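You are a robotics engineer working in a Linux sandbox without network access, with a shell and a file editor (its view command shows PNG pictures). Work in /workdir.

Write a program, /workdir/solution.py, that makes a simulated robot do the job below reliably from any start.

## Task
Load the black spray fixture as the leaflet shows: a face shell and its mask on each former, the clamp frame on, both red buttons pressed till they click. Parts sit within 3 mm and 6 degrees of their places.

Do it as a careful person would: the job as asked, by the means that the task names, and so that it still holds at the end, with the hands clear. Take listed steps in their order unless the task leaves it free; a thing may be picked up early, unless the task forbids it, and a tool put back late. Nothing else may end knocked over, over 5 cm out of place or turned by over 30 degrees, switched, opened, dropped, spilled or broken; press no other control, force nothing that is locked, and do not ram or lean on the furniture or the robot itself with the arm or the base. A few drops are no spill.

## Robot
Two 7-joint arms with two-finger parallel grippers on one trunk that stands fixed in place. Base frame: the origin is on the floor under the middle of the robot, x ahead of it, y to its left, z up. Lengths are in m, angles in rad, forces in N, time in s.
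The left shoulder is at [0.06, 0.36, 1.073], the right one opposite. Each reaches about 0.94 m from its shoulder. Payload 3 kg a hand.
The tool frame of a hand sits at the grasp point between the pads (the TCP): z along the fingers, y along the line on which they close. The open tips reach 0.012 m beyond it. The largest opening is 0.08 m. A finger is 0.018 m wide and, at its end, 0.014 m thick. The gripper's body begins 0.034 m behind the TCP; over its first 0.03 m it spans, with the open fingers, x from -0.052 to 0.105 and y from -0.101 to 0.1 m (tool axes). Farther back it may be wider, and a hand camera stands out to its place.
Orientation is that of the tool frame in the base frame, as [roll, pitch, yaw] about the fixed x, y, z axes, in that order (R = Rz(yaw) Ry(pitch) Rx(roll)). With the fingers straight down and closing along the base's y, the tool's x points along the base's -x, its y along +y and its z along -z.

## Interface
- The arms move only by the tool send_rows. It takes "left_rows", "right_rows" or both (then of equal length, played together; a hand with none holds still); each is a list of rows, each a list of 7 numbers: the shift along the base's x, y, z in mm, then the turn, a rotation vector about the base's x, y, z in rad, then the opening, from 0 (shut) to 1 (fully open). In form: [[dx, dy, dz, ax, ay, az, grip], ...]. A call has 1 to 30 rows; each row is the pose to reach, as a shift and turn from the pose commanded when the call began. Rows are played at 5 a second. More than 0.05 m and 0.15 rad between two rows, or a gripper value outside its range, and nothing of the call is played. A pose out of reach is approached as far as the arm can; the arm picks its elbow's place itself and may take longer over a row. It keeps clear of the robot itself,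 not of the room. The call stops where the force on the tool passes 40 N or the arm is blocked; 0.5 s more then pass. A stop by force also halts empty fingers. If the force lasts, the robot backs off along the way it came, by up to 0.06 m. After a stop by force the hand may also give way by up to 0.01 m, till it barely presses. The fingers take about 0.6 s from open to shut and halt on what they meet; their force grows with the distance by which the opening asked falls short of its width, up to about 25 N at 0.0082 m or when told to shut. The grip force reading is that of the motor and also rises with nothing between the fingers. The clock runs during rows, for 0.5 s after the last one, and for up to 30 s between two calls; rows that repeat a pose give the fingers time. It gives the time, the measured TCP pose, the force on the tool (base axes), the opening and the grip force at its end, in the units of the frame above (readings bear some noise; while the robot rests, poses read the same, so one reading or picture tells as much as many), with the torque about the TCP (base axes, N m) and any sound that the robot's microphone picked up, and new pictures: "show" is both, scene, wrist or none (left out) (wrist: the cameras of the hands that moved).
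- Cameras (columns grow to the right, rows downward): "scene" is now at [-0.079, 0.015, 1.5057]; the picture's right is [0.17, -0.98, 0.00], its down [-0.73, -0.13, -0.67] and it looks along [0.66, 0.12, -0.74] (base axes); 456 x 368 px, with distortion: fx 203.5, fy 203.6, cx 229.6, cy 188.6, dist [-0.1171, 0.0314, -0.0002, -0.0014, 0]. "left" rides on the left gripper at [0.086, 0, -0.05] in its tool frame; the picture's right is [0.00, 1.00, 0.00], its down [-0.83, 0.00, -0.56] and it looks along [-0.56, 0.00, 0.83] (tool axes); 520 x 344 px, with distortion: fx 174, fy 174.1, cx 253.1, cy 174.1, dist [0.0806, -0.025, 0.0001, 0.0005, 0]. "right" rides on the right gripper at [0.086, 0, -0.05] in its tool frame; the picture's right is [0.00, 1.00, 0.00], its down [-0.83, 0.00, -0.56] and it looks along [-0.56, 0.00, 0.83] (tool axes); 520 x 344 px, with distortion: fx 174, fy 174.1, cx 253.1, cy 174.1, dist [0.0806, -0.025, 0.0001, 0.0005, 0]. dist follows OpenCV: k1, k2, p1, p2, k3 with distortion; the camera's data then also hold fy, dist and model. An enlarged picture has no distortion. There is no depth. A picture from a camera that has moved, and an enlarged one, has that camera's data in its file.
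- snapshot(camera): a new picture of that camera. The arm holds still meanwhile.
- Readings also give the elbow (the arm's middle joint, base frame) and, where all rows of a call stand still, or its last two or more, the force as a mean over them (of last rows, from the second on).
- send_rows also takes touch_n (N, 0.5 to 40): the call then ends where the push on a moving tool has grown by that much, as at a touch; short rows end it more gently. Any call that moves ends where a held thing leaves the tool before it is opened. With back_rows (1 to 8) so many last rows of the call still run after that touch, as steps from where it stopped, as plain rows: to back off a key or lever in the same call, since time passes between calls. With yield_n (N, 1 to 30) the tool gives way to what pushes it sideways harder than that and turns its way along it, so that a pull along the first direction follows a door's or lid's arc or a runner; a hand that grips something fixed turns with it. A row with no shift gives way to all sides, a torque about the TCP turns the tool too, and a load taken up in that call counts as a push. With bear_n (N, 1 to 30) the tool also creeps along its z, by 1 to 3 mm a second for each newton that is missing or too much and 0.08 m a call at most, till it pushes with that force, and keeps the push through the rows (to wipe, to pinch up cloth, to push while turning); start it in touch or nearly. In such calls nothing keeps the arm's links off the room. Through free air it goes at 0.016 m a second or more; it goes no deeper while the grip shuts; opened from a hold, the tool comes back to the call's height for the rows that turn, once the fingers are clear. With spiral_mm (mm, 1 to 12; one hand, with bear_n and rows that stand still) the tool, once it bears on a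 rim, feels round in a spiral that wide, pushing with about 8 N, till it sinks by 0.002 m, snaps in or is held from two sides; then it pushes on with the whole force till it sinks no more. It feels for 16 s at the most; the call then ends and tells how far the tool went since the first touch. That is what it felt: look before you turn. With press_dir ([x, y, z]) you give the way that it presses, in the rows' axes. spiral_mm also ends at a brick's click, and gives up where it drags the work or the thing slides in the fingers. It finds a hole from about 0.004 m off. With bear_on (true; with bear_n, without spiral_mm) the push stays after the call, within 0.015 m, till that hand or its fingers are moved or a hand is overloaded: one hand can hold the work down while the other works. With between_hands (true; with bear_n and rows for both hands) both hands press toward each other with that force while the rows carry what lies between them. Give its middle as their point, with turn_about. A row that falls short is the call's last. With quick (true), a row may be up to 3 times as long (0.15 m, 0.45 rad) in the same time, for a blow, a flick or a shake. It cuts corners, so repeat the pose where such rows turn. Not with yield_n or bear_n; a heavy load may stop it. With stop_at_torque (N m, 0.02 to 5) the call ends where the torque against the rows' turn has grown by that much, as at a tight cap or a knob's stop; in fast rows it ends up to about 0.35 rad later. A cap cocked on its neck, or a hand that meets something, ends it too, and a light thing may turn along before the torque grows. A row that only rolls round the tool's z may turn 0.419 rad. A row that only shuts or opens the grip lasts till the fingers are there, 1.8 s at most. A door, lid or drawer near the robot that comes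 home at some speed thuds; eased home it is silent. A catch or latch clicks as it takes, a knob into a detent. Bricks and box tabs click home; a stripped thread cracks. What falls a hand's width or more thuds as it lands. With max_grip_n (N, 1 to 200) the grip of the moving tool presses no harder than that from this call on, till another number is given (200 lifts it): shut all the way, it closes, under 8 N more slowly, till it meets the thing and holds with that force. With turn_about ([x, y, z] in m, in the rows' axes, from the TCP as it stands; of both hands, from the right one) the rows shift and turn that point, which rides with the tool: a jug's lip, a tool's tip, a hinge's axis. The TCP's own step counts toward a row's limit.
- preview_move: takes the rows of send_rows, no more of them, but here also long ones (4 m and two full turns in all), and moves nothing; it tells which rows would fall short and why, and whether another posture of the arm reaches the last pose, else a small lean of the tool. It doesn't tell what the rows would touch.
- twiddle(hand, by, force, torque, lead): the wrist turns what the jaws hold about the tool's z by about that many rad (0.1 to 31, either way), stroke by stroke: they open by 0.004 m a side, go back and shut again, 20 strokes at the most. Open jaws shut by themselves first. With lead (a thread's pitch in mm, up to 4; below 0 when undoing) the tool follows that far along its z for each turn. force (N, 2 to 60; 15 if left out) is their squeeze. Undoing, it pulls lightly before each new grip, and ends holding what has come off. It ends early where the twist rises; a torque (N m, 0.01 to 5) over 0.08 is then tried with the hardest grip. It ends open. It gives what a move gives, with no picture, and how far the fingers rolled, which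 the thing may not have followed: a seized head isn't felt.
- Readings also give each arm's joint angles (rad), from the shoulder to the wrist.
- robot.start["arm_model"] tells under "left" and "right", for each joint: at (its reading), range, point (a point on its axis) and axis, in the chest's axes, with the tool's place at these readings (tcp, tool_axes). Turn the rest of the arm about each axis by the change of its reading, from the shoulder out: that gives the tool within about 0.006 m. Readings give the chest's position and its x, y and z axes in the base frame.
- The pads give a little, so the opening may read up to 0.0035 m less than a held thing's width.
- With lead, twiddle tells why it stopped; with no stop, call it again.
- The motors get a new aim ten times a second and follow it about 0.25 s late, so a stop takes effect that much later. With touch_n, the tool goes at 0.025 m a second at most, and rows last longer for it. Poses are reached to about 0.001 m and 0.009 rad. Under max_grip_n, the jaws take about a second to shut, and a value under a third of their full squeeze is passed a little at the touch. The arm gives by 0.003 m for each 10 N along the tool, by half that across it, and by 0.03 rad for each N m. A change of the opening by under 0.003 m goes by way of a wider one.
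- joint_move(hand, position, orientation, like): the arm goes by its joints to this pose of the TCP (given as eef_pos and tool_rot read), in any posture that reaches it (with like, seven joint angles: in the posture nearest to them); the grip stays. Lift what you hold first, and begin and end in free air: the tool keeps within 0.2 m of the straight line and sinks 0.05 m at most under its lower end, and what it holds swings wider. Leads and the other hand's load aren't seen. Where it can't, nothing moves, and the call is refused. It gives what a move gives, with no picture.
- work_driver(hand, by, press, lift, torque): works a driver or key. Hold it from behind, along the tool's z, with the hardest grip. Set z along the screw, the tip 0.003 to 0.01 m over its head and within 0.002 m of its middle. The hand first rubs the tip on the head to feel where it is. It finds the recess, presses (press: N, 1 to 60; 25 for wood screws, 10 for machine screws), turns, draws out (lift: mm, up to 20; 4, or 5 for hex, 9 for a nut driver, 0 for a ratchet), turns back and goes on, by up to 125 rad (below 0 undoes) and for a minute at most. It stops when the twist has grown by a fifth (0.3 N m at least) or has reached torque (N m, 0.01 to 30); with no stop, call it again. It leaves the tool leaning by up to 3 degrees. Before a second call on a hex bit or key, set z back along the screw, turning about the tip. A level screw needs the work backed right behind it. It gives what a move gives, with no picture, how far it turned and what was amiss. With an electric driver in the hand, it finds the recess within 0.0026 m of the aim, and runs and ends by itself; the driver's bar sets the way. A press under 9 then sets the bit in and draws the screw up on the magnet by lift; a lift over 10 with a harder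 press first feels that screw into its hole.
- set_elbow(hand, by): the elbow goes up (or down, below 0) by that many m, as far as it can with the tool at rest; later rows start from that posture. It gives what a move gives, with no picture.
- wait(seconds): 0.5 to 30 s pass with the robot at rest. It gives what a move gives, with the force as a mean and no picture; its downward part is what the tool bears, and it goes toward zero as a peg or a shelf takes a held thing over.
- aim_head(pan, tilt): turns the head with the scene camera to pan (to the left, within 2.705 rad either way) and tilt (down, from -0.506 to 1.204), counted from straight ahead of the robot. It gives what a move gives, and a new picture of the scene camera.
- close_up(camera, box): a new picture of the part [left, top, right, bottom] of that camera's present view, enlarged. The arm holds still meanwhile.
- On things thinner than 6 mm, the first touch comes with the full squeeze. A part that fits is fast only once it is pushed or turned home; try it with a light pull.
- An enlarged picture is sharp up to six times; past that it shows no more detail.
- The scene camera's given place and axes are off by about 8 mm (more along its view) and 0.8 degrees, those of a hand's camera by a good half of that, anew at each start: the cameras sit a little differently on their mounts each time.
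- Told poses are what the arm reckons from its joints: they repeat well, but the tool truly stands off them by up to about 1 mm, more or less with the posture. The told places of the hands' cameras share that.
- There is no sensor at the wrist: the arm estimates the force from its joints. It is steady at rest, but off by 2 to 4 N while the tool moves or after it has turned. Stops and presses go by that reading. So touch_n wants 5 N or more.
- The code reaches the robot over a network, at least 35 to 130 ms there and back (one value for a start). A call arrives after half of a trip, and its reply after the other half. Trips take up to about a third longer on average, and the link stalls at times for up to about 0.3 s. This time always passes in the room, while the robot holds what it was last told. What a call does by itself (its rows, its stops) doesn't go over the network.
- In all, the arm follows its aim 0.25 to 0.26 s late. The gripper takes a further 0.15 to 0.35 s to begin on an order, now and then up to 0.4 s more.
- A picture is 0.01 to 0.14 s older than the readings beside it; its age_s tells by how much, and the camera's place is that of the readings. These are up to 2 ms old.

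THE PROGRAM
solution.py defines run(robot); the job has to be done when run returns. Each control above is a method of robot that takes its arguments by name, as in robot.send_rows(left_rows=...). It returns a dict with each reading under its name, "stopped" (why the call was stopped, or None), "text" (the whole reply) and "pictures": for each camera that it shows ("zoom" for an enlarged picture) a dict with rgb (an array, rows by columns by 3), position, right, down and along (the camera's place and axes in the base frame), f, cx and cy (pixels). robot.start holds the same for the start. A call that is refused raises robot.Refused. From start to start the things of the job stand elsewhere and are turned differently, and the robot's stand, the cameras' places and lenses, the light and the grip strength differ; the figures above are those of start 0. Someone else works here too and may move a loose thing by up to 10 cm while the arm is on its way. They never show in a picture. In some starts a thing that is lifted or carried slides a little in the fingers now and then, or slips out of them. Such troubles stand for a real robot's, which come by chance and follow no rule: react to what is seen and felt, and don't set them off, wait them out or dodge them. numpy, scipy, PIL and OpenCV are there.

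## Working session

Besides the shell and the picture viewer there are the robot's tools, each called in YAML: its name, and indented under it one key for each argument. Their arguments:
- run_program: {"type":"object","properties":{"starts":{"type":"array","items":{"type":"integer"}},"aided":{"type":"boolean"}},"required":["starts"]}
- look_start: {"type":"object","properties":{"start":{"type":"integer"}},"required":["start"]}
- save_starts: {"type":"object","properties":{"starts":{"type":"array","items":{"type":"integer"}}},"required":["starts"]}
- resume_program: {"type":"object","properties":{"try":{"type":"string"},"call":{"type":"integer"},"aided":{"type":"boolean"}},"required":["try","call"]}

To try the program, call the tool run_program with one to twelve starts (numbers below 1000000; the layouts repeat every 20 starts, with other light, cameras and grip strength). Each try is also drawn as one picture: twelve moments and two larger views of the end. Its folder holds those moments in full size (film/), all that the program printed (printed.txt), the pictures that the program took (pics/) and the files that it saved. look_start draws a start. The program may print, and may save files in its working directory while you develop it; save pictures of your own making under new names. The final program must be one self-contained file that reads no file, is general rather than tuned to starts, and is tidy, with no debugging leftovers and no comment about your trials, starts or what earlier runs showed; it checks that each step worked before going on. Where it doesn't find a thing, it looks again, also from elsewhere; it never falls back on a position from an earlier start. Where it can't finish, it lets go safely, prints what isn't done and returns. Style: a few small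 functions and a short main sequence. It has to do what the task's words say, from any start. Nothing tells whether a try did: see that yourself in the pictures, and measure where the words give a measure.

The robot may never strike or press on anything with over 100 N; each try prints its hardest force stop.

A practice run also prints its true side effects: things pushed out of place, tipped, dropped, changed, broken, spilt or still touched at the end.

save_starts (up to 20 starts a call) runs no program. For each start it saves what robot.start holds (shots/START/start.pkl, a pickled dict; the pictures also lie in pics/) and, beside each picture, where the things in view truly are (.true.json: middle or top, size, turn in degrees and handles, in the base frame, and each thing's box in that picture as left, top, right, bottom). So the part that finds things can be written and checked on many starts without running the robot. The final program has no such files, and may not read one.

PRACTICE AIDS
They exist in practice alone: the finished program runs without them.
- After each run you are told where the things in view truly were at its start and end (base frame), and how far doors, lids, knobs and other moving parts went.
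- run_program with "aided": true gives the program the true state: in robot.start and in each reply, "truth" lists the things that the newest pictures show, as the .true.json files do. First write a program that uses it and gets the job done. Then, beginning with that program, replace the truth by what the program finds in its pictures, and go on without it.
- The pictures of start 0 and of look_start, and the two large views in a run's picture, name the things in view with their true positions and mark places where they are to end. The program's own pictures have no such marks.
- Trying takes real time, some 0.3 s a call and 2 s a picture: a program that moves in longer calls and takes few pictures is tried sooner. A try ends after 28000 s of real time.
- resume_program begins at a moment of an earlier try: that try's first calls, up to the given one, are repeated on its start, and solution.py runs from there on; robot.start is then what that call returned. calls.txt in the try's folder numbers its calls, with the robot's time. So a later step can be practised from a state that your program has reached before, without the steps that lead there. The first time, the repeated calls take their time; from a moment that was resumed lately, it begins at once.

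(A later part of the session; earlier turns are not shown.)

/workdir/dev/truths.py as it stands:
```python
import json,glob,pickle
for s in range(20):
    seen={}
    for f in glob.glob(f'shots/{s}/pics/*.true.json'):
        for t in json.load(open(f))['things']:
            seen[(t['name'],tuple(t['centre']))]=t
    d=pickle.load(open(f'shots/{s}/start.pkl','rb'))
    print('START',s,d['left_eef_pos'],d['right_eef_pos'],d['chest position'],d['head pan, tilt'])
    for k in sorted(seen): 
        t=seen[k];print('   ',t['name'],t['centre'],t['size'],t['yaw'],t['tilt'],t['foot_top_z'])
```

View /workdir/dev/sheet_scene.png

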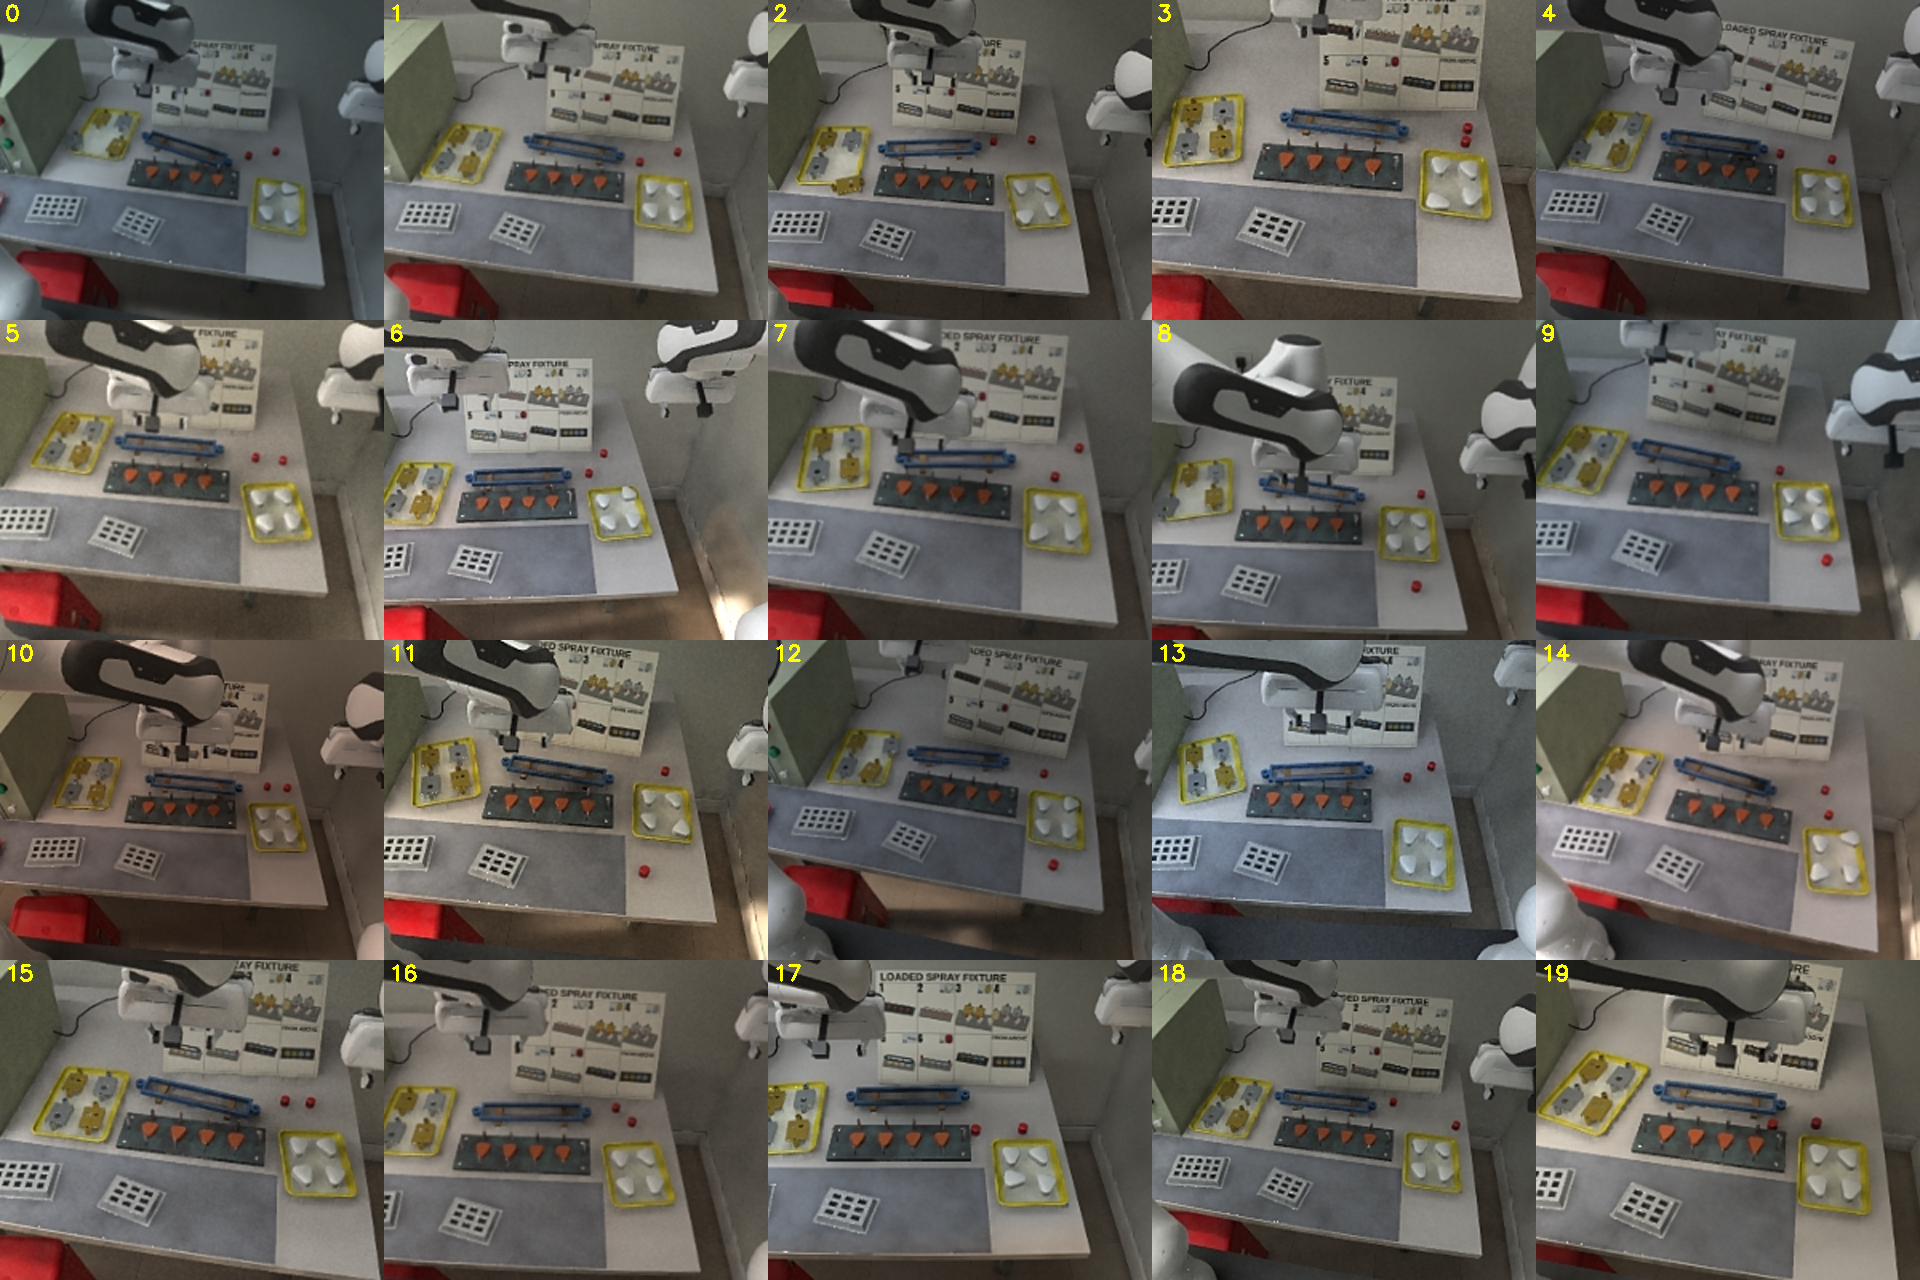

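```bash
cd /workdir; sed -i "s/t=seen\[k\];print.*/t=seen[k];print('   ',t['name'],t['centre'],t.get('size'),t.get('yaw'),t.get('tilt'),t.get('foot_top_z'), {a:b for a,b in t.items() if a not in ('name','centre','size','yaw','tilt','foot_top_z','box')})/" dev/truths.py; python3 dev/truths.py > dev/truths.txt; grep -v "paint mask" dev/truths.txt | sed -n '95,400p' | cut -c1-150 | sed 's/\[0.053, 0.097, 0.022\]//; s/\[0.044, 0.05, 0.017\]//; s/\[0.024, 0.024, 0.022\]//; s/{}//' | grep -v "wooden\|leaflet"
cat > solution.py <<'E'
import numpy as np, cv2, pickle
def run(robot):
    r=robot.snapshot(camera='scene')
    def cu(cam,box,name):
        r=robot.close_up(camera=cam,box=box)
        p=r['pictures']['zoom']
        print(name,{k:(v if k!='rgb' else v.shape) for k,v in p.items()})
        cv2.imwrite(name+'.png',p['rgb'][...,::-1])
    cu('scene',[190,80,300,165],'leaf')
    cu('scene',[190,80,250,130],'leaf1')
    cu('scene',[240,80,300,130],'leaf2')
    cu('scene',[190,115,250,165],'leaf3')
    cu('scene',[240,115,300,165],'leaf4')
    cu('scene',[160,155,270,215],'fix')
E
```

```text
    brass eye mask [0.721, 0.456, 0.765]  -97.0 0 [0.754, 0.776] 
    red clamp button [0.71, -0.12, 0.761]  109.0 0 [0.75, 0.772] 
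    red clamp button [0.804, -0.179, 0.761]  179.0 0 [0.75, 0.772] 
    red stop button of the right fume booth [0.508, 0.598, 0.985] None None None None {'handles': [[0.5, 0.598, 0.985]], 'moves': 'slides', 'axis': [1
    steel mouth mask [0.604, 0.466, 0.765]  -98.0 0 [0.754, 0.776] 
    steel mouth mask [0.714, 0.373, 0.765]  -93.0 0 [0.754, 0.776] 
    tray of face masks [0.659, 0.419, 0.757] [0.19, 0.26, 0.014] -95.0 0 [0.75, 0.764] 
    tray of face shells [0.549, -0.187, 0.757] [0.155, 0.19, 0.014] -86.0 0 [0.75, 0.764] 
    white face shell [0.505, -0.156, 0.762]  -74.0 0 [0.754, 0.771] 
    white face shell [0.509, -0.223, 0.762]  -101.0 0 [0.754, 0.771] 
    white face shell [0.586, -0.15, 0.762]  -94.0 0 [0.754, 0.771] 
    white face shell [0.616, -0.227, 0.762]  104.0 0 [0.754, 0.771] 
START 7 [0.4941, 0.1388, 1.0092] [0.5535, -0.4011, 1.0436] [0.0001, 0.0, 1.0731] [0.133, 0.841]
    blue clamp frame [0.715, 0.083, 0.769] [0.33, 0.062, 0.014] -81.0 0 [0.762, 0.776] 
    brass eye mask [0.642, 0.36, 0.765]  -73.0 0 [0.754, 0.776] 
    brass eye mask [0.737, 0.47, 0.765]  -78.0 0 [0.754, 0.776] 
    red clamp button [0.695, -0.186, 0.761]  31.0 0 [0.75, 0.772] 
    red clamp button [0.823, -0.263, 0.761]  -130.0 0 [0.75, 0.772] 
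    steel mouth mask [0.622, 0.442, 0.765]  -79.0 0 [0.754, 0.776] 
    steel mouth mask [0.757, 0.389, 0.765]  -74.0 0 [0.754, 0.776] 
    tray of face masks [0.69, 0.415, 0.757] [0.19, 0.26, 0.014] -76.0 0 [0.75, 0.764] 
    tray of face shells [0.55, -0.18, 0.757] [0.155, 0.19, 0.014] -90.0 0 [0.75, 0.764] 
    white face shell [0.496, -0.132, 0.762]  -122.0 0 [0.754, 0.771] 
    white face shell [0.508, -0.214, 0.762]  -105.0 0 [0.754, 0.771] 
    white face shell [0.59, -0.214, 0.762]  -70.0 0 [0.754, 0.771] 
    white face shell [0.59, -0.146, 0.762]  -98.0 0 [0.754, 0.771] 
START 8 [0.4814, 0.0613, 1.0245] [0.4638, -0.3349, 1.0409] [-0.0002, 0.0001, 1.073] [0.031, 0.75]
    blue clamp frame [0.726, 0.079, 0.769] [0.33, 0.062, 0.014] -100.0 0 [0.762, 0.776] 
    brass eye mask [0.688, 0.364, 0.765]  -75.0 0 [0.754, 0.776] 
    brass eye mask [0.785, 0.472, 0.765]  -80.0 0 [0.754, 0.776] 
    red clamp button [0.405, -0.195, 0.761]  -41.0 0 [0.75, 0.772] 
    red clamp button [0.726, -0.252, 0.761]  -138.0 0 [0.75, 0.772] 
    steel mouth mask [0.641, 0.494, 0.763]  -95.0 3 [0.749, 0.777] 
    steel mouth mask [0.803, 0.39, 0.765]  -76.0 0 [0.754, 0.776] 
    tray of face shells [0.575, -0.194, 0.757] [0.155, 0.19, 0.014] -94.0 0 [0.75, 0.764] 
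    white face shell [0.53, -0.224, 0.762]  -109.0 0 [0.754, 0.771] 
    white face shell [0.535, -0.157, 0.762]  -82.0 0 [0.754, 0.771] 
    white face shell [0.612, -0.231, 0.762]  -74.0 0 [0.754, 0.771] 
    white face shell [0.617, -0.163, 0.762]  -102.0 0 [0.754, 0.771] 
START 9 [0.6471, 0.1598, 1.0771] [0.4717, -0.2688, 1.0124] [-0.0, -0.0, 1.073] [0.098, 0.873]
    blue clamp frame [0.665, 0.144, 0.769] [0.33, 0.062, 0.014] -100.0 0 [0.762, 0.776] 
    brass eye mask [0.575, 0.4, 0.765]  -93.0 0 [0.754, 0.776] 
    brass eye mask [0.702, 0.471, 0.765]  -98.0 0 [0.754, 0.776] 
    red clamp button [0.367, -0.233, 0.761]  47.0 0 [0.75, 0.772] 
    red clamp button [0.644, -0.129, 0.761]  11.0 0 [0.75, 0.772] 
    steel mouth mask [0.584, 0.484, 0.765]  -99.0 0 [0.754, 0.776] 
    steel mouth mask [0.693, 0.388, 0.765]  -94.0 0 [0.754, 0.776] 
    tray of face masks [0.639, 0.436, 0.757] [0.19, 0.26, 0.014] -96.0 0 [0.75, 0.764] 
    tray of face shells [0.511, -0.19, 0.757] [0.155, 0.19, 0.014] -87.0 0 [0.75, 0.764] 
    white face shell [0.471, -0.226, 0.762]  -102.0 0 [0.754, 0.771] 
    white face shell [0.481, -0.157, 0.762]  0.0 0 [0.754, 0.771] 
    white face shell [0.549, -0.154, 0.762]  -95.0 0 [0.754, 0.771] 
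    white face shell [0.553, -0.223, 0.762]  -67.0 0 [0.754, 0.771] 
START 10 [0.4841, 0.0337, 1.0698] [0.451, -0.3493, 1.0604] [-0.0, -0.0002, 1.0731] [0.087, 0.841]
    blue clamp frame [0.708, 0.017, 0.769] [0.33, 0.062, 0.014] -94.0 0 [0.762, 0.776] 
    brass eye mask [0.647, 0.334, 0.765]  -86.0 0 [0.754, 0.776] 
    brass eye mask [0.764, 0.419, 0.765]  -91.0 0 [0.754, 0.776] 
    red clamp button [0.72, -0.3, 0.761]  153.0 0 [0.75, 0.772] 
    red clamp button [0.721, -0.232, 0.761]  -112.0 0 [0.75, 0.772] 
    steel mouth mask [0.646, 0.418, 0.765]  -92.0 0 [0.754, 0.776] 
    steel mouth mask [0.765, 0.335, 0.765]  -87.0 0 [0.754, 0.776] 
    tray of face shells [0.549, -0.24, 0.757] [0.155, 0.19, 0.014] -86.0 0 [0.75, 0.764] 
    white face shell [0.505, -0.209, 0.762]  -74.0 0 [0.754, 0.771] 
    white face shell [0.509, -0.276, 0.762]  -101.0 0 [0.754, 0.771] 
    white face shell [0.586, -0.203, 0.762]  -94.0 0 [0.754, 0.771] 
    white face shell [0.591, -0.271, 0.762]  -66.0 0 [0.754, 0.771] 
START 11 [0.4987, 0.1462, 1.0109] [0.3979, -0.3309, 1.0434] [0.0, -0.0001, 1.073] [0.098, 0.902]
    blue clamp frame [0.665, 0.092, 0.769] [0.33, 0.062, 0.014] -98.0 0 [0.762, 0.776] 
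    brass eye mask [0.607, 0.36, 0.765]  -68.0 0 [0.754, 0.776] 
    brass eye mask [0.691, 0.478, 0.765]  -73.0 0 [0.754, 0.776] 
    red clamp button [0.36, -0.142, 0.761]  -38.0 0 [0.75, 0.772] 
    red clamp button [0.702, -0.222, 0.761]  137.0 0 [0.75, 0.772] 
    steel mouth mask [0.579, 0.439, 0.765]  -74.0 0 [0.754, 0.776] 
    steel mouth mask [0.719, 0.398, 0.765]  -69.0 0 [0.754, 0.776] 
    tray of face masks [0.649, 0.419, 0.757] [0.19, 0.26, 0.014] -71.0 0 [0.75, 0.764] 
    tray of face shells [0.548, -0.199, 0.757] [0.155, 0.19, 0.014] -93.0 0 [0.75, 0.764] 
    white face shell [0.495, -0.246, 0.762]  74.0 0 [0.754, 0.771] 
    white face shell [0.507, -0.163, 0.762]  -81.0 0 [0.754, 0.771] 
    white face shell [0.586, -0.235, 0.762]  -73.0 0 [0.754, 0.771] 
    white face shell [0.589, -0.167, 0.762]  -101.0 0 [0.754, 0.771] 
START 12 [0.6462, 0.2034, 1.0978] [0.462, -0.3536, 1.0335] [0.0001, -0.0001, 1.0731] [0.195, 0.888]
    blue clamp frame [0.733, 0.13, 0.769] [0.33, 0.062, 0.014] -85.0 0 [0.762, 0.776] 
    brass eye mask [0.617, 0.383, 0.765]  -101.0 0 [0.754, 0.776] 
    brass eye mask [0.743, 0.475, 0.765]  -87.0 0 [0.754, 0.776] 
    red clamp button [0.398, -0.175, 0.761]  -177.0 0 [0.75, 0.772] 
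    red clamp button [0.723, -0.145, 0.761]  48.0 0 [0.75, 0.772] 
    red stop button of the right fume booth [0.508, 0.598, 0.985] None None None None {'handles': [[0.5, 0.598, 0.985]], 'moves': 'slides', 'axis': [1
    steel mouth mask [0.625, 0.465, 0.765]  -88.0 0 [0.754, 0.776] 
    steel mouth mask [0.746, 0.356, 0.765]  101.0 0 [0.754, 0.776] 
    tray of face masks [0.688, 0.428, 0.757] [0.19, 0.26, 0.014] -85.0 0 [0.75, 0.764] 
    tray of face shells [0.55, -0.18, 0.757] [0.155, 0.19, 0.014] -90.0 0 [0.75, 0.764] 
    white face shell [0.508, -0.214, 0.762]  -105.0 0 [0.754, 0.771] 
    white face shell [0.508, -0.146, 0.762]  -78.0 0 [0.754, 0.771] 
    white face shell [0.59, -0.146, 0.762]  -98.0 0 [0.754, 0.771] 
    white face shell [0.605, -0.222, 0.762]  -118.0 0 [0.754, 0.771] 
START 13 [0.4076, 0.0488, 1.1062] [0.5231, -0.381, 1.0943] [0.0, -0.0, 1.073] [0.08, 0.937]
    blue clamp frame [0.597, 0.087, 0.769] [0.33, 0.062, 0.014] -84.0 0 [0.762, 0.776] 
    brass eye mask [0.571, 0.36, 0.765]  -66.0 0 [0.754, 0.776] 
    brass eye mask [0.652, 0.48, 0.765]  -71.0 0 [0.754, 0.776] 
    red clamp button [0.597, -0.177, 0.761]  -115.0 0 [0.75, 0.772] 
    red clamp button [0.648, -0.254, 0.761]  -133.0 0 [0.75, 0.772] 
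    steel mouth mask [0.541, 0.439, 0.765]  -72.0 0 [0.754, 0.776] 
    steel mouth mask [0.682, 0.402, 0.765]  -67.0 0 [0.754, 0.776] 
    tray of face shells [0.347, -0.196, 0.757] [0.155, 0.19, 0.014] -96.0 0 [0.75, 0.764] 
    white face shell [0.301, -0.225, 0.762]  -111.0 0 [0.754, 0.771] 
    white face shell [0.308, -0.158, 0.762]  -84.0 0 [0.754, 0.771] 
    white face shell [0.383, -0.234, 0.762]  -76.0 0 [0.754, 0.771] 
    white face shell [0.39, -0.166, 0.762]  -104.0 0 [0.754, 0.771] 
START 14 [0.5019, 0.1305, 1.0102] [0.5374, -0.4205, 1.1132] [-0.0001, 0.0, 1.073] [0.244, 0.927]
    blue clamp frame [0.623, 0.147, 0.769] [0.33, 0.062, 0.014] -98.0 0 [0.762, 0.776] 
    brass eye mask [0.494, 0.4, 0.765]  -86.0 0 [0.754, 0.776] 
    brass eye mask [0.61, 0.487, 0.765]  -91.0 0 [0.754, 0.776] 
    red clamp button [0.556, -0.172, 0.761]  89.0 0 [0.75, 0.772] 
    red clamp button [0.649, -0.159, 0.761]  160.0 0 [0.75, 0.772] 
    steel mouth mask [0.492, 0.484, 0.765]  -92.0 0 [0.754, 0.776] 
    steel mouth mask [0.613, 0.387, 0.765]  82.0 0 [0.754, 0.776] 
    tray of face masks [0.552, 0.444, 0.757] [0.19, 0.26, 0.014] -89.0 0 [0.75, 0.764] 
    tray of face shells [0.413, -0.191, 0.757] [0.155, 0.19, 0.014] -82.0 0 [0.75, 0.764] 
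    white face shell [0.36, -0.15, 0.762]  -124.0 0 [0.754, 0.771] 
    white face shell [0.376, -0.231, 0.762]  -97.0 0 [0.754, 0.771] 
    white face shell [0.448, -0.152, 0.762]  -90.0 0 [0.754, 0.771] 
    white face shell [0.486, -0.228, 0.762]  -172.0 0 [0.754, 0.771] 
START 15 [0.5073, 0.1121, 1.092] [0.4732, -0.2368, 1.0746] [-0.0, 0.0, 1.073] [0.173, 0.831]
    blue clamp frame [0.72, 0.109, 0.769] [0.33, 0.062, 0.014] -99.0 0 [0.762, 0.776] 
    brass eye mask [0.608, 0.349, 0.765]  -87.0 0 [0.754, 0.776] 
    brass eye mask [0.726, 0.433, 0.765]  -92.0 0 [0.754, 0.776] 
    red clamp button [0.752, -0.116, 0.761]  112.0 0 [0.75, 0.772] 
    red clamp button [0.757, -0.181, 0.761]  -124.0 0 [0.75, 0.772] 
    steel mouth mask [0.608, 0.433, 0.765]  -93.0 0 [0.754, 0.776] 
    steel mouth mask [0.726, 0.349, 0.765]  -88.0 0 [0.754, 0.776] 
    tray of face shells [0.561, -0.185, 0.757] [0.155, 0.19, 0.014] -83.0 0 [0.75, 0.764] 
    white face shell [0.516, -0.156, 0.762]  -71.0 0 [0.754, 0.771] 
    white face shell [0.524, -0.223, 0.762]  -98.0 0 [0.754, 0.771] 
    white face shell [0.597, -0.146, 0.762]  -91.0 0 [0.754, 0.771] 
    white face shell [0.605, -0.214, 0.762]  -63.0 0 [0.754, 0.771] 
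START 16 [0.5153, 0.1406, 1.0698] [0.4904, -0.4053, 1.1004] [0.0001, -0.0001, 1.073] [0.03, 0.859]
    blue clamp frame [0.627, 0.089, 0.769] [0.33, 0.062, 0.014] -88.0 0 [0.762, 0.776] 
    brass eye mask [0.538, 0.369, 0.765]  -87.0 0 [0.754, 0.776] 
    brass eye mask [0.656, 0.454, 0.765]  -92.0 0 [0.754, 0.776] 
    red clamp button [0.612, -0.189, 0.761]  -180.0 0 [0.75, 0.772] 
    red clamp button [0.665, -0.148, 0.761]  15.0 0 [0.75, 0.772] 
    steel mouth mask [0.538, 0.453, 0.765]  -93.0 0 [0.754, 0.776] 
    steel mouth mask [0.656, 0.37, 0.765]  -88.0 0 [0.754, 0.776] 
    tray of face masks [0.597, 0.412, 0.757] [0.19, 0.26, 0.014] -90.0 0 [0.75, 0.764] 
    tray of face shells [0.443, -0.185, 0.757] [0.155, 0.19, 0.014] -84.0 0 [0.75, 0.764] 
    white face shell [0.398, -0.155, 0.762]  -72.0 0 [0.754, 0.771] 
    white face shell [0.405, -0.223, 0.762]  -99.0 0 [0.754, 0.771] 
    white face shell [0.48, -0.146, 0.762]  -92.0 0 [0.754, 0.771] 
    white face shell [0.487, -0.214, 0.762]  -64.0 0 [0.754, 0.771] 
START 17 [0.5997, 0.2036, 1.0219] [0.5662, -0.3778, 1.0768] [0.0, -0.0002, 1.073] [-0.026, 0.826]
    blue clamp frame [0.744, 0.089, 0.769] [0.33, 0.062, 0.014] -89.0 0 [0.762, 0.776] 
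    brass eye mask [0.623, 0.358, 0.765]  -82.0 0 [0.754, 0.776] 
    brass eye mask [0.734, 0.452, 0.765]  -87.0 0 [0.754, 0.776] 
    red clamp button [0.628, -0.085, 0.761]  -44.0 0 [0.75, 0.772] 
    red clamp button [0.632, -0.204, 0.761]  64.0 0 [0.75, 0.772] 
    steel mouth mask [0.616, 0.442, 0.765]  -88.0 0 [0.754, 0.776] 
    steel mouth mask [0.741, 0.368, 0.765]  -83.0 0 [0.754, 0.776] 
    tray of face masks [0.679, 0.405, 0.757] [0.19, 0.26, 0.014] -85.0 0 [0.75, 0.764] 
    tray of face shells [0.5, -0.198, 0.757] [0.155, 0.19, 0.014] -90.0 0 [0.75, 0.764] 
    white face shell [0.458, -0.232, 0.762]  -105.0 0 [0.754, 0.771] 
    white face shell [0.475, -0.165, 0.762]  -1.0 0 [0.754, 0.771] 
    white face shell [0.54, -0.232, 0.762]  -70.0 0 [0.754, 0.771] 
    white face shell [0.54, -0.163, 0.762]  -98.0 0 [0.754, 0.771] 
START 18 [0.5919, 0.1972, 1.0491] [0.4657, -0.2779, 1.0553] [-0.0, -0.0001, 1.073] [0.18, 0.864]
    blue clamp frame [0.674, 0.153, 0.769] [0.33, 0.062, 0.014] -89.0 0 [0.762, 0.776] 
    brass eye mask [0.555, 0.404, 0.765]  -90.0 0 [0.754, 0.776] 
    brass eye mask [0.677, 0.482, 0.765]  -95.0 0 [0.754, 0.776] 
    red clamp button [0.647, -0.26, 0.761]  131.0 0 [0.75, 0.772] 
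    red clamp button [0.715, -0.063, 0.761]  158.0 0 [0.75, 0.772] 
    steel mouth mask [0.559, 0.488, 0.765]  -96.0 0 [0.754, 0.776] 
    steel mouth mask [0.673, 0.398, 0.765]  -91.0 0 [0.754, 0.776] 
    tray of face masks [0.616, 0.443, 0.757] [0.19, 0.26, 0.014] -93.0 0 [0.75, 0.764] 
    tray of face shells [0.5, -0.18, 0.757] [0.155, 0.19, 0.014] -90.0 0 [0.75, 0.764] 
    white face shell [0.458, -0.214, 0.762]  -105.0 0 [0.754, 0.771] 
    white face shell [0.458, -0.146, 0.762]  -78.0 0 [0.754, 0.771] 
    white face shell [0.54, -0.214, 0.762]  -70.0 0 [0.754, 0.771] 
    white face shell [0.54, -0.146, 0.762]  -98.0 0 [0.754, 0.771] 
START 19 [0.4072, 0.0555, 1.0965] [0.4548, -0.369, 1.0624] [-0.0001, 0.0001, 1.0728] [0.154, 0.888]
    blue clamp frame [0.62, 0.1, 0.769] [0.33, 0.062, 0.014] -90.0 0 [0.762, 0.776] 
    brass eye mask [0.538, 0.385, 0.765]  -100.0 0 [0.754, 0.776] 
    brass eye mask [0.671, 0.441, 0.765]  -105.0 0 [0.754, 0.776] 
    red clamp button [0.56, -0.036, 0.761]  17.0 0 [0.75, 0.772] 
    red clamp button [0.584, -0.139, 0.761]  34.0 0 [0.75, 0.772] 
    steel mouth mask [0.556, 0.467, 0.765]  -106.0 0 [0.754, 0.776] 
    steel mouth mask [0.653, 0.359, 0.765]  -101.0 0 [0.754, 0.776] 
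    tray of face shells [0.448, -0.177, 0.757] [0.155, 0.19, 0.014] -90.0 0 [0.75, 0.764] 
    white face shell [0.406, -0.21, 0.762]  -105.0 0 [0.754, 0.771] 
    white face shell [0.406, -0.143, 0.762]  -78.0 0 [0.754, 0.771] 
    white face shell [0.488, -0.211, 0.762]  -70.0 0 [0.754, 0.771] 
    white face shell [0.488, -0.143, 0.762]  -98.0 0 [0.754, 0.771] 
```

run_program:
  starts: [17]

```text
start 17: the program ran to its end; ended at 0 s after 7 calls; force stops 0; side effects: none; picture: runs/002_start17/film.png
truly, at the start (base frame, m): white face shell middle [0.475, -0.165, 0.762], turned -1.0 degrees; brass eye mask middle [0.623, 0.358, 0.765], turned -82.0 degrees; white face shell middle [0.458, -0.232, 0.762], turned -105.0 degrees; brass eye mask middle [0.734, 0.452, 0.765], turned -87.0 degrees; white face shell middle [0.54, -0.163, 0.762], turned -98.0 degrees; steel mouth mask middle [0.616, 0.442, 0.765], turned -88.0 degrees; white face shell middle [0.54, -0.232, 0.762], turned -70.0 degrees; steel mouth mask middle [0.741, 0.368, 0.765], turned -83.0 degrees; blue clamp frame middle [0.744, 0.089, 0.769], turned -89.0 degrees; red clamp button middle [0.632, -0.204, 0.761], turned 64.0 degrees; red clamp button middle [0.628, -0.085, 0.761], turned -44.0 degrees; wooden rest middle [0.744, 0.089, 0.756], turned -89.0 degrees; steel paint mask with 9 windows middle [0.4, 0.2, 0.76], turned -104.0 degrees; tray of face masks middle [0.679, 0.405, 0.757], turned -85.0 degrees; tray of face shells middle [0.5, -0.198, 0.757], turned -90.0 degrees; steel paint mask with 15 windows middle [0.41, 0.45, 0.761], turned -84.0 degrees
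truly, at the end (base frame, m): white face shell middle [0.475, -0.165, 0.762], turned -1.0 degrees; brass eye mask middle [0.623, 0.358, 0.765], turned -82.0 degrees; white face shell middle [0.458, -0.232, 0.762], turned -105.0 degrees; brass eye mask middle [0.734, 0.452, 0.765], turned -87.0 degrees; white face shell middle [0.54, -0.163, 0.762], turned -98.0 degrees; steel mouth mask middle [0.616, 0.442, 0.765], turned -88.0 degrees; white face shell middle [0.54, -0.232, 0.762], turned -70.0 degrees; steel mouth mask middle [0.741, 0.368, 0.765], turned -83.0 degrees; blue clamp frame middle [0.744, 0.089, 0.769], turned -89.0 degrees; red clamp button middle [0.632, -0.204, 0.761], turned 64.0 degrees; red clamp button middle [0.628, -0.085, 0.761], turned -44.0 degrees; wooden rest middle [0.744, 0.089, 0.756], turned -89.0 degrees; steel paint mask with 9 windows middle [0.4, 0.2, 0.76], turned -104.0 degrees; tray of face masks middle [0.679, 0.405, 0.757], turned -85.0 degrees; tray of face shells middle [0.5, -0.198, 0.757], turned -90.0 degrees; steel paint mask with 15 windows middle [0.41, 0.45, 0.761], turned -84.0 degrees
leaf {'position': array([-0.0775, -0.0022,  1.5062]), 'right': array([-0.0259, -0.9997,  0.    ]), 'down': array([-0.7341,  0.019 , -0.6788]), 'along': array([ 0.6786, -0.0176, -0.7343]), 'f': 1026.9, 'cx': 162.9, 'cy': 459.1, 'age_s': 0.041, 'rgb': (373, 456, 3)}
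leaf1 {'position': array([-0.0775, -0.0022,  1.5062]), 'right': array([-0.0259, -0.9997,  0.    ]), 'down': array([-0.7341,  0.019 , -0.6788]), 'along': array([ 0.6786, -0.0176, -0.7343]), 'f': 1820.5, 'cx': 297.5, 'cy': 793.2, 'age_s': 0.034, 'rgb': (373, 456, 3)}
leaf2 {'position': array([-0.0775, -0.0022,  1.5062]), 'right': array([-0.0259, -0.9997,  0.    ]), 'down': array([-0.7341,  0.019 , -0.6788]), 'along': array([ 0.6786, -0.0176, -0.7343]), 'f': 1792.1, 'cx': -64.8, 'cy': 786.7, 'age_s': 0.027, 'rgb': (373, 456, 3)}
leaf3 {'position': array([-0.0775, -0.0022,  1.5062]), 'right': array([-0.0259, -0.9997,  0.    ]), 'down': array([-0.7341,  0.019 , -0.6788]), 'along': array([ 0.6786, -0.0176, -0.7343]), 'f': 1869.7, 'cx': 299.0, 'cy': 545.6, 'age_s': 0.03, 'rgb': (373, 456, 3)}
leaf4 {'position': array([-0.0775, -0.0022,  1.5062]), 'right': array([-0.0259, -0.9997,  0.    ]), 'down': array([-0.7341,  0.019 , -0.6788]), 'along': array([ 0.6786, -0.0176, -0.7343]), 'f': 1849.7, 'cx': -70.6, 'cy': 543.7, 'age_s': 0.023, 'rgb': (373, 456, 3)}
fix {'position': array([-0.0775, -0.0022,  1.5062]), 'right': array([-0.0259, -0.9997,  0.    ]), 'down': array([-0.7341,  0.019 , -0.6788]), 'along': array([ 0.6786, -0.0176, -0.7343]), 'f': 1048.1, 'cx': 288.8, 'cy': 201.2, 'age_s': 0.04, 'rgb': (373, 456, 3)}
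```

```bash
cd /workdir; ls -R runs/002_start17; cd runs/002_start17; python3 -c "
import cv2,numpy as np
ims=[cv2.resize(cv2.imread(n+'.png'),(800,654),interpolation=cv2.INTER_CUBIC) for n in ['leaf1','leaf2','leaf3','leaf4']]
cv2.imwrite('../../dev/a.png',np.vstack([np.hstack(ims[:2]),np.hstack(ims[2:])]))"
```

```text
runs/002_start17:
calls.txt
film
film.png
fix.png
leaf.png
leaf1.png
leaf2.png
leaf3.png
leaf4.png
pics
printed.txt
solution.py

runs/002_start17/film:
00_0s.png
01_0s.png
02_0s.png
03_0s.png
04_0s.png
05_0s.png
06_0s.png
07_0s.png
08_0s.png
09_0s.png
10_0s.png
11_0s.png

runs/002_start17/pics:
000_left.json
000_left.png
000_right.json
000_right.png
000_scene.json
000_scene.png
001_scene.json
001_scene.png
002_zoom.json
002_zoom.png
003_zoom.json
003_zoom.png
004_zoom.json
004_zoom.png
005_zoom.json
005_zoom.png
006_zoom.json
006_zoom.png
007_zoom.json
007_zoom.png
```

View /workdir/dev/a.png

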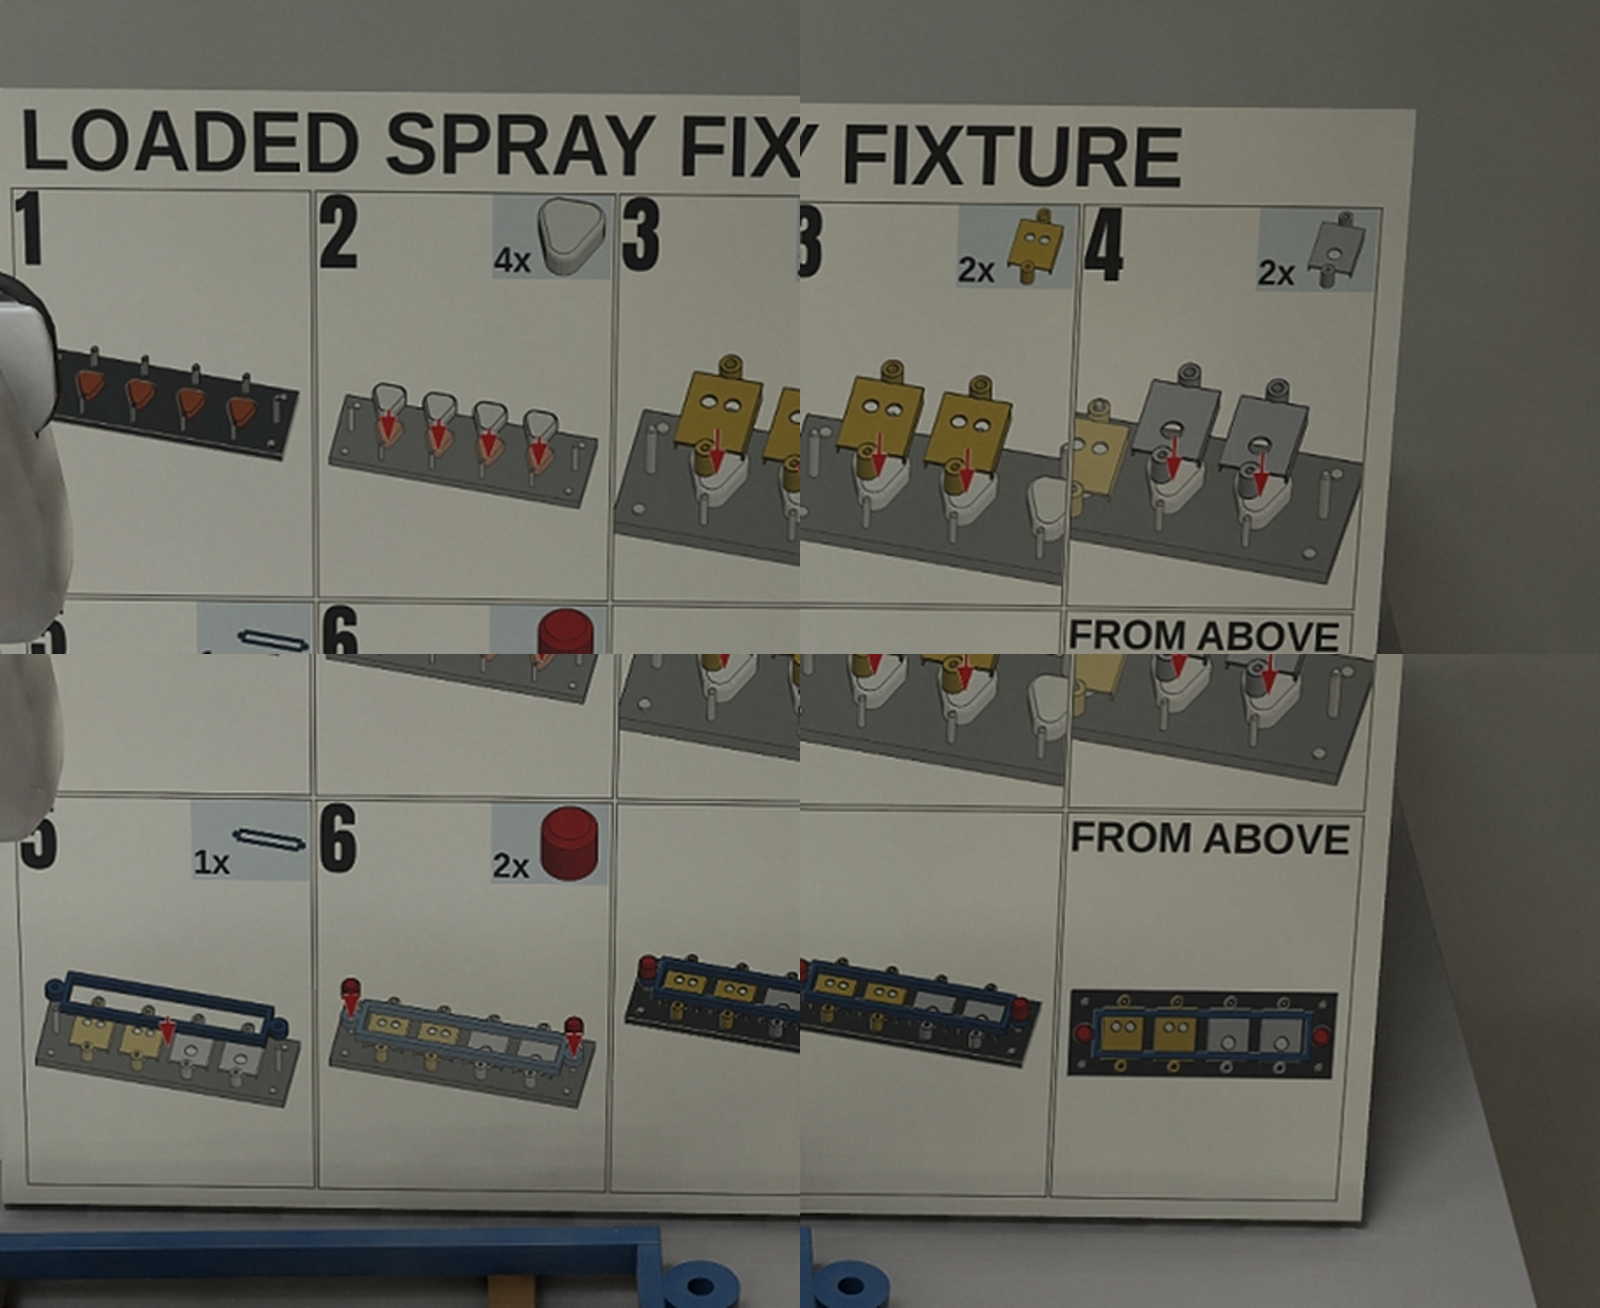

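View /workdir/runs/002_start17/film.png

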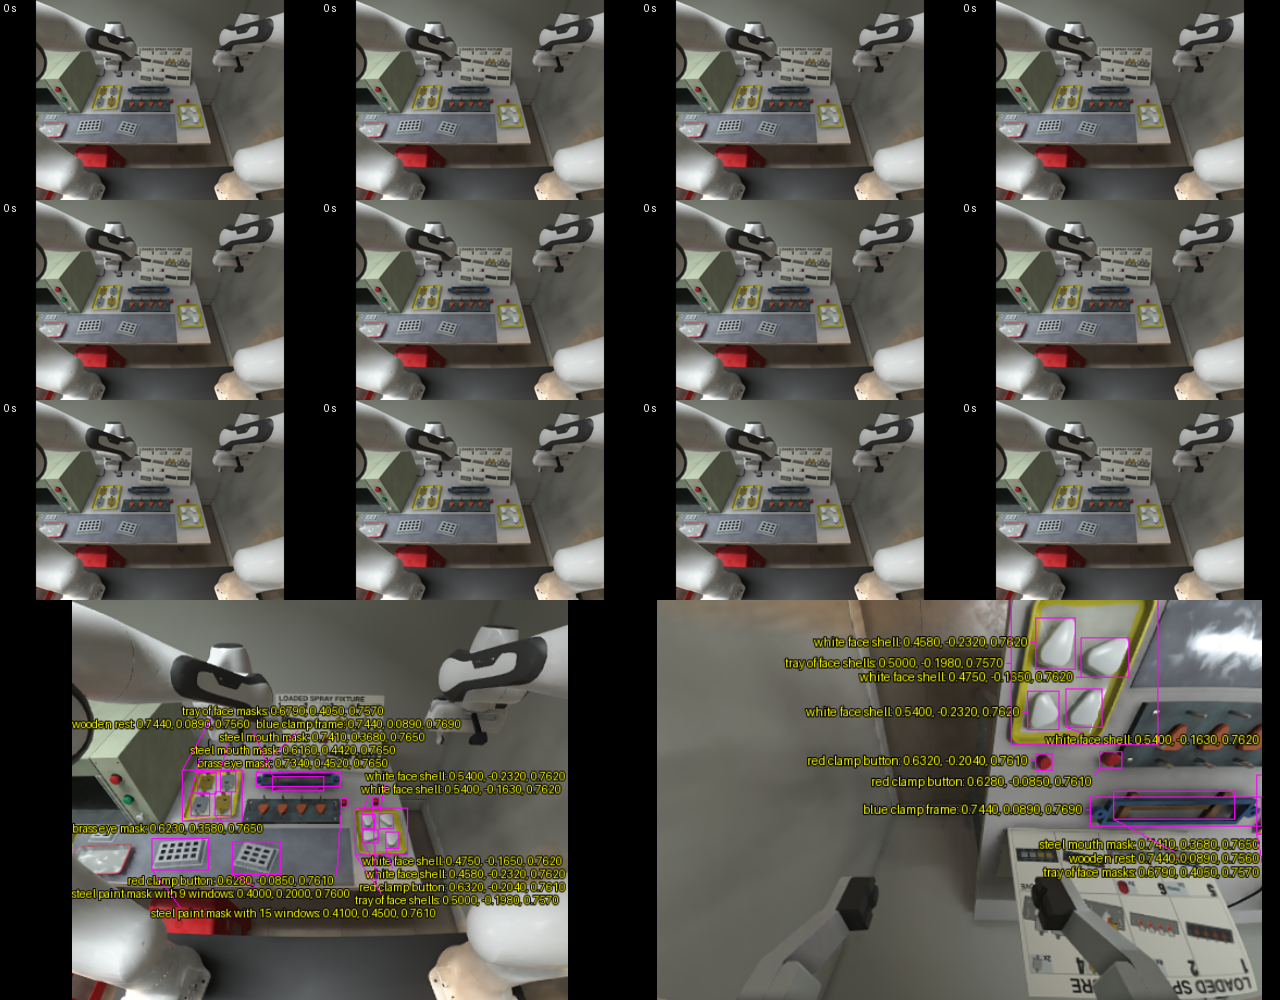

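```bash
cd /workdir; cat runs/002_start17/calls.txt; cat > dev/base0.py <<'E'
import numpy as np, cv2, pickle, time
from scipy.spatial.transform import Rotation as Rot

def down(yaw=0.0, pitch=0.0):
    return Rot.from_euler('z', yaw) * Rot.from_euler('y', pitch) * Rot.from_matrix(np.diag([-1., 1, -1]))

class Arm:
    def __init__(s, robot, side):
        s.robot, s.side = robot, side
        s.read(robot.start); s.grip = 1.0
    def read(s, r):
        s.r = r
        s.p = np.array(r[s.side + '_eef_pos']); s.R = Rot.from_euler('xyz', r[s.side + '_tool_rot'])
        s.w = r[s.side + '_gripper_width']; s.F = np.array(r[s.side + '_ft_force'])
        return r
    def go(s, p, R=None, grip=None, step=0.04, hold=1, **kw):
        R = s.R if R is None else R
        if grip is not None: s.grip = grip
        d = np.array(p) - s.p; a = (R * s.R.inv()).as_rotvec()
        n = int(max(1, np.ceil(np.linalg.norm(d) / step), np.ceil(np.linalg.norm(a) / 0.13)))
        rows = [[*(d * 1000 * min(1, (i + 1) / n)), *(a * min(1, (i + 1) / n)), s.grip] for i in range(n + hold)]
        return s.read(s.robot.send_rows(**{s.side + '_rows': [[float(x) for x in r] for r in rows]}, **kw))
    def cam(s):
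        M = s.R.as_matrix()
        return s.p + M @ [0.086, 0, -0.05], M @ np.array([[0, 1, 0], [-0.829, 0, -0.559], [-0.559, 0, 0.829]]).T
    def box(s, pts, pad=5):
        c, M = s.cam(); q = (np.atleast_2d(pts) - c) @ M
        xy = q[:, :2] / q[:, 2:]; r2 = (xy ** 2).sum(1, keepdims=True)
        uv = xy * (1 + 0.08 * r2 - 0.025 * r2 ** 2) * 174 + [255, 173]
        lo, hi = uv.min(0) - pad, uv.max(0) + pad
        return [int(max(0, lo[0])), int(max(0, lo[1])), int(min(520, hi[0])), int(min(344, hi[1]))]
    def zoom(s, c, rad):
        pts = np.array(c) + rad * np.array([[1, 1, 0], [1, -1, 0], [-1, 1, 0], [-1, -1, 0]])
        r = s.robot.close_up(camera=s.side, box=s.box(pts))
        return r
E
cat dev/base0.py > solution.py; cat >> solution.py <<'E'
def run(robot):
    import os,sys
    print(os.getcwd(), os.path.exists('/workdir/dev'), sys.version)
    L,R=Arm(robot,'left'),Arm(robot,'right')
    log=[]
    def keep(r,name,arm):
        p=r['pictures'].get('zoom') or r['pictures'][arm.side]
        log.append(dict(name=name,pic=p,p=arm.p.copy(),R=arm.R.as_matrix(),truth=r.get('truth')))
        cv2.imwrite(name+'.png',p['rgb'][...,::-1])
    t=time.time()
    r=L.go([0.55,0.36,0.95],down()); print(r['text'], time.time()-t, list(r.keys()))
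    r=R.go([0.54,-0.2,0.90],down());print(R.p,R.R.as_euler('xyz'))
    keep(robot.snapshot(camera='right'),'r0',R)
    keep(R.zoom([0.475,-0.165,0.762],0.03),'shell0',R)
    keep(R.zoom([0.54,-0.163,0.762],0.03),'shell1',R)
    keep(R.zoom([0.632,-0.204,0.761],0.02),'but0',R)
    r=L.go([0.64,0.39,0.90],down());print(L.p,L.R.as_euler('xyz'))
    keep(robot.snapshot(camera='left'),'l0',L)
    keep(L.zoom([0.623,0.358,0.765],0.05),'mask0',L)
    keep(L.zoom([0.616,0.442,0.765],0.05),'mask1',L)
    r=L.go([0.62,0.1,0.90],down());print(L.p,L.R.as_euler('xyz'))
    keep(robot.snapshot(camera='left'),'l1',L)
    keep(L.zoom([0.6,0.13,0.77],0.05),'fix0',L)
    keep(L.zoom([0.6,0.22,0.77],0.06),'fix1',L)
    keep(L.zoom([0.744,0.22,0.77],0.06),'frame0',L)
    print(time.time()-t)
    pickle.dump(log,open('log.pkl','wb'))
E
```

```text
1 0.1 s snapshot
2 0.1 s close_up
3 0.2 s close_up
4 0.2 s close_up
5 0.3 s close_up
6 0.4 s close_up
7 0.4 s close_up
```

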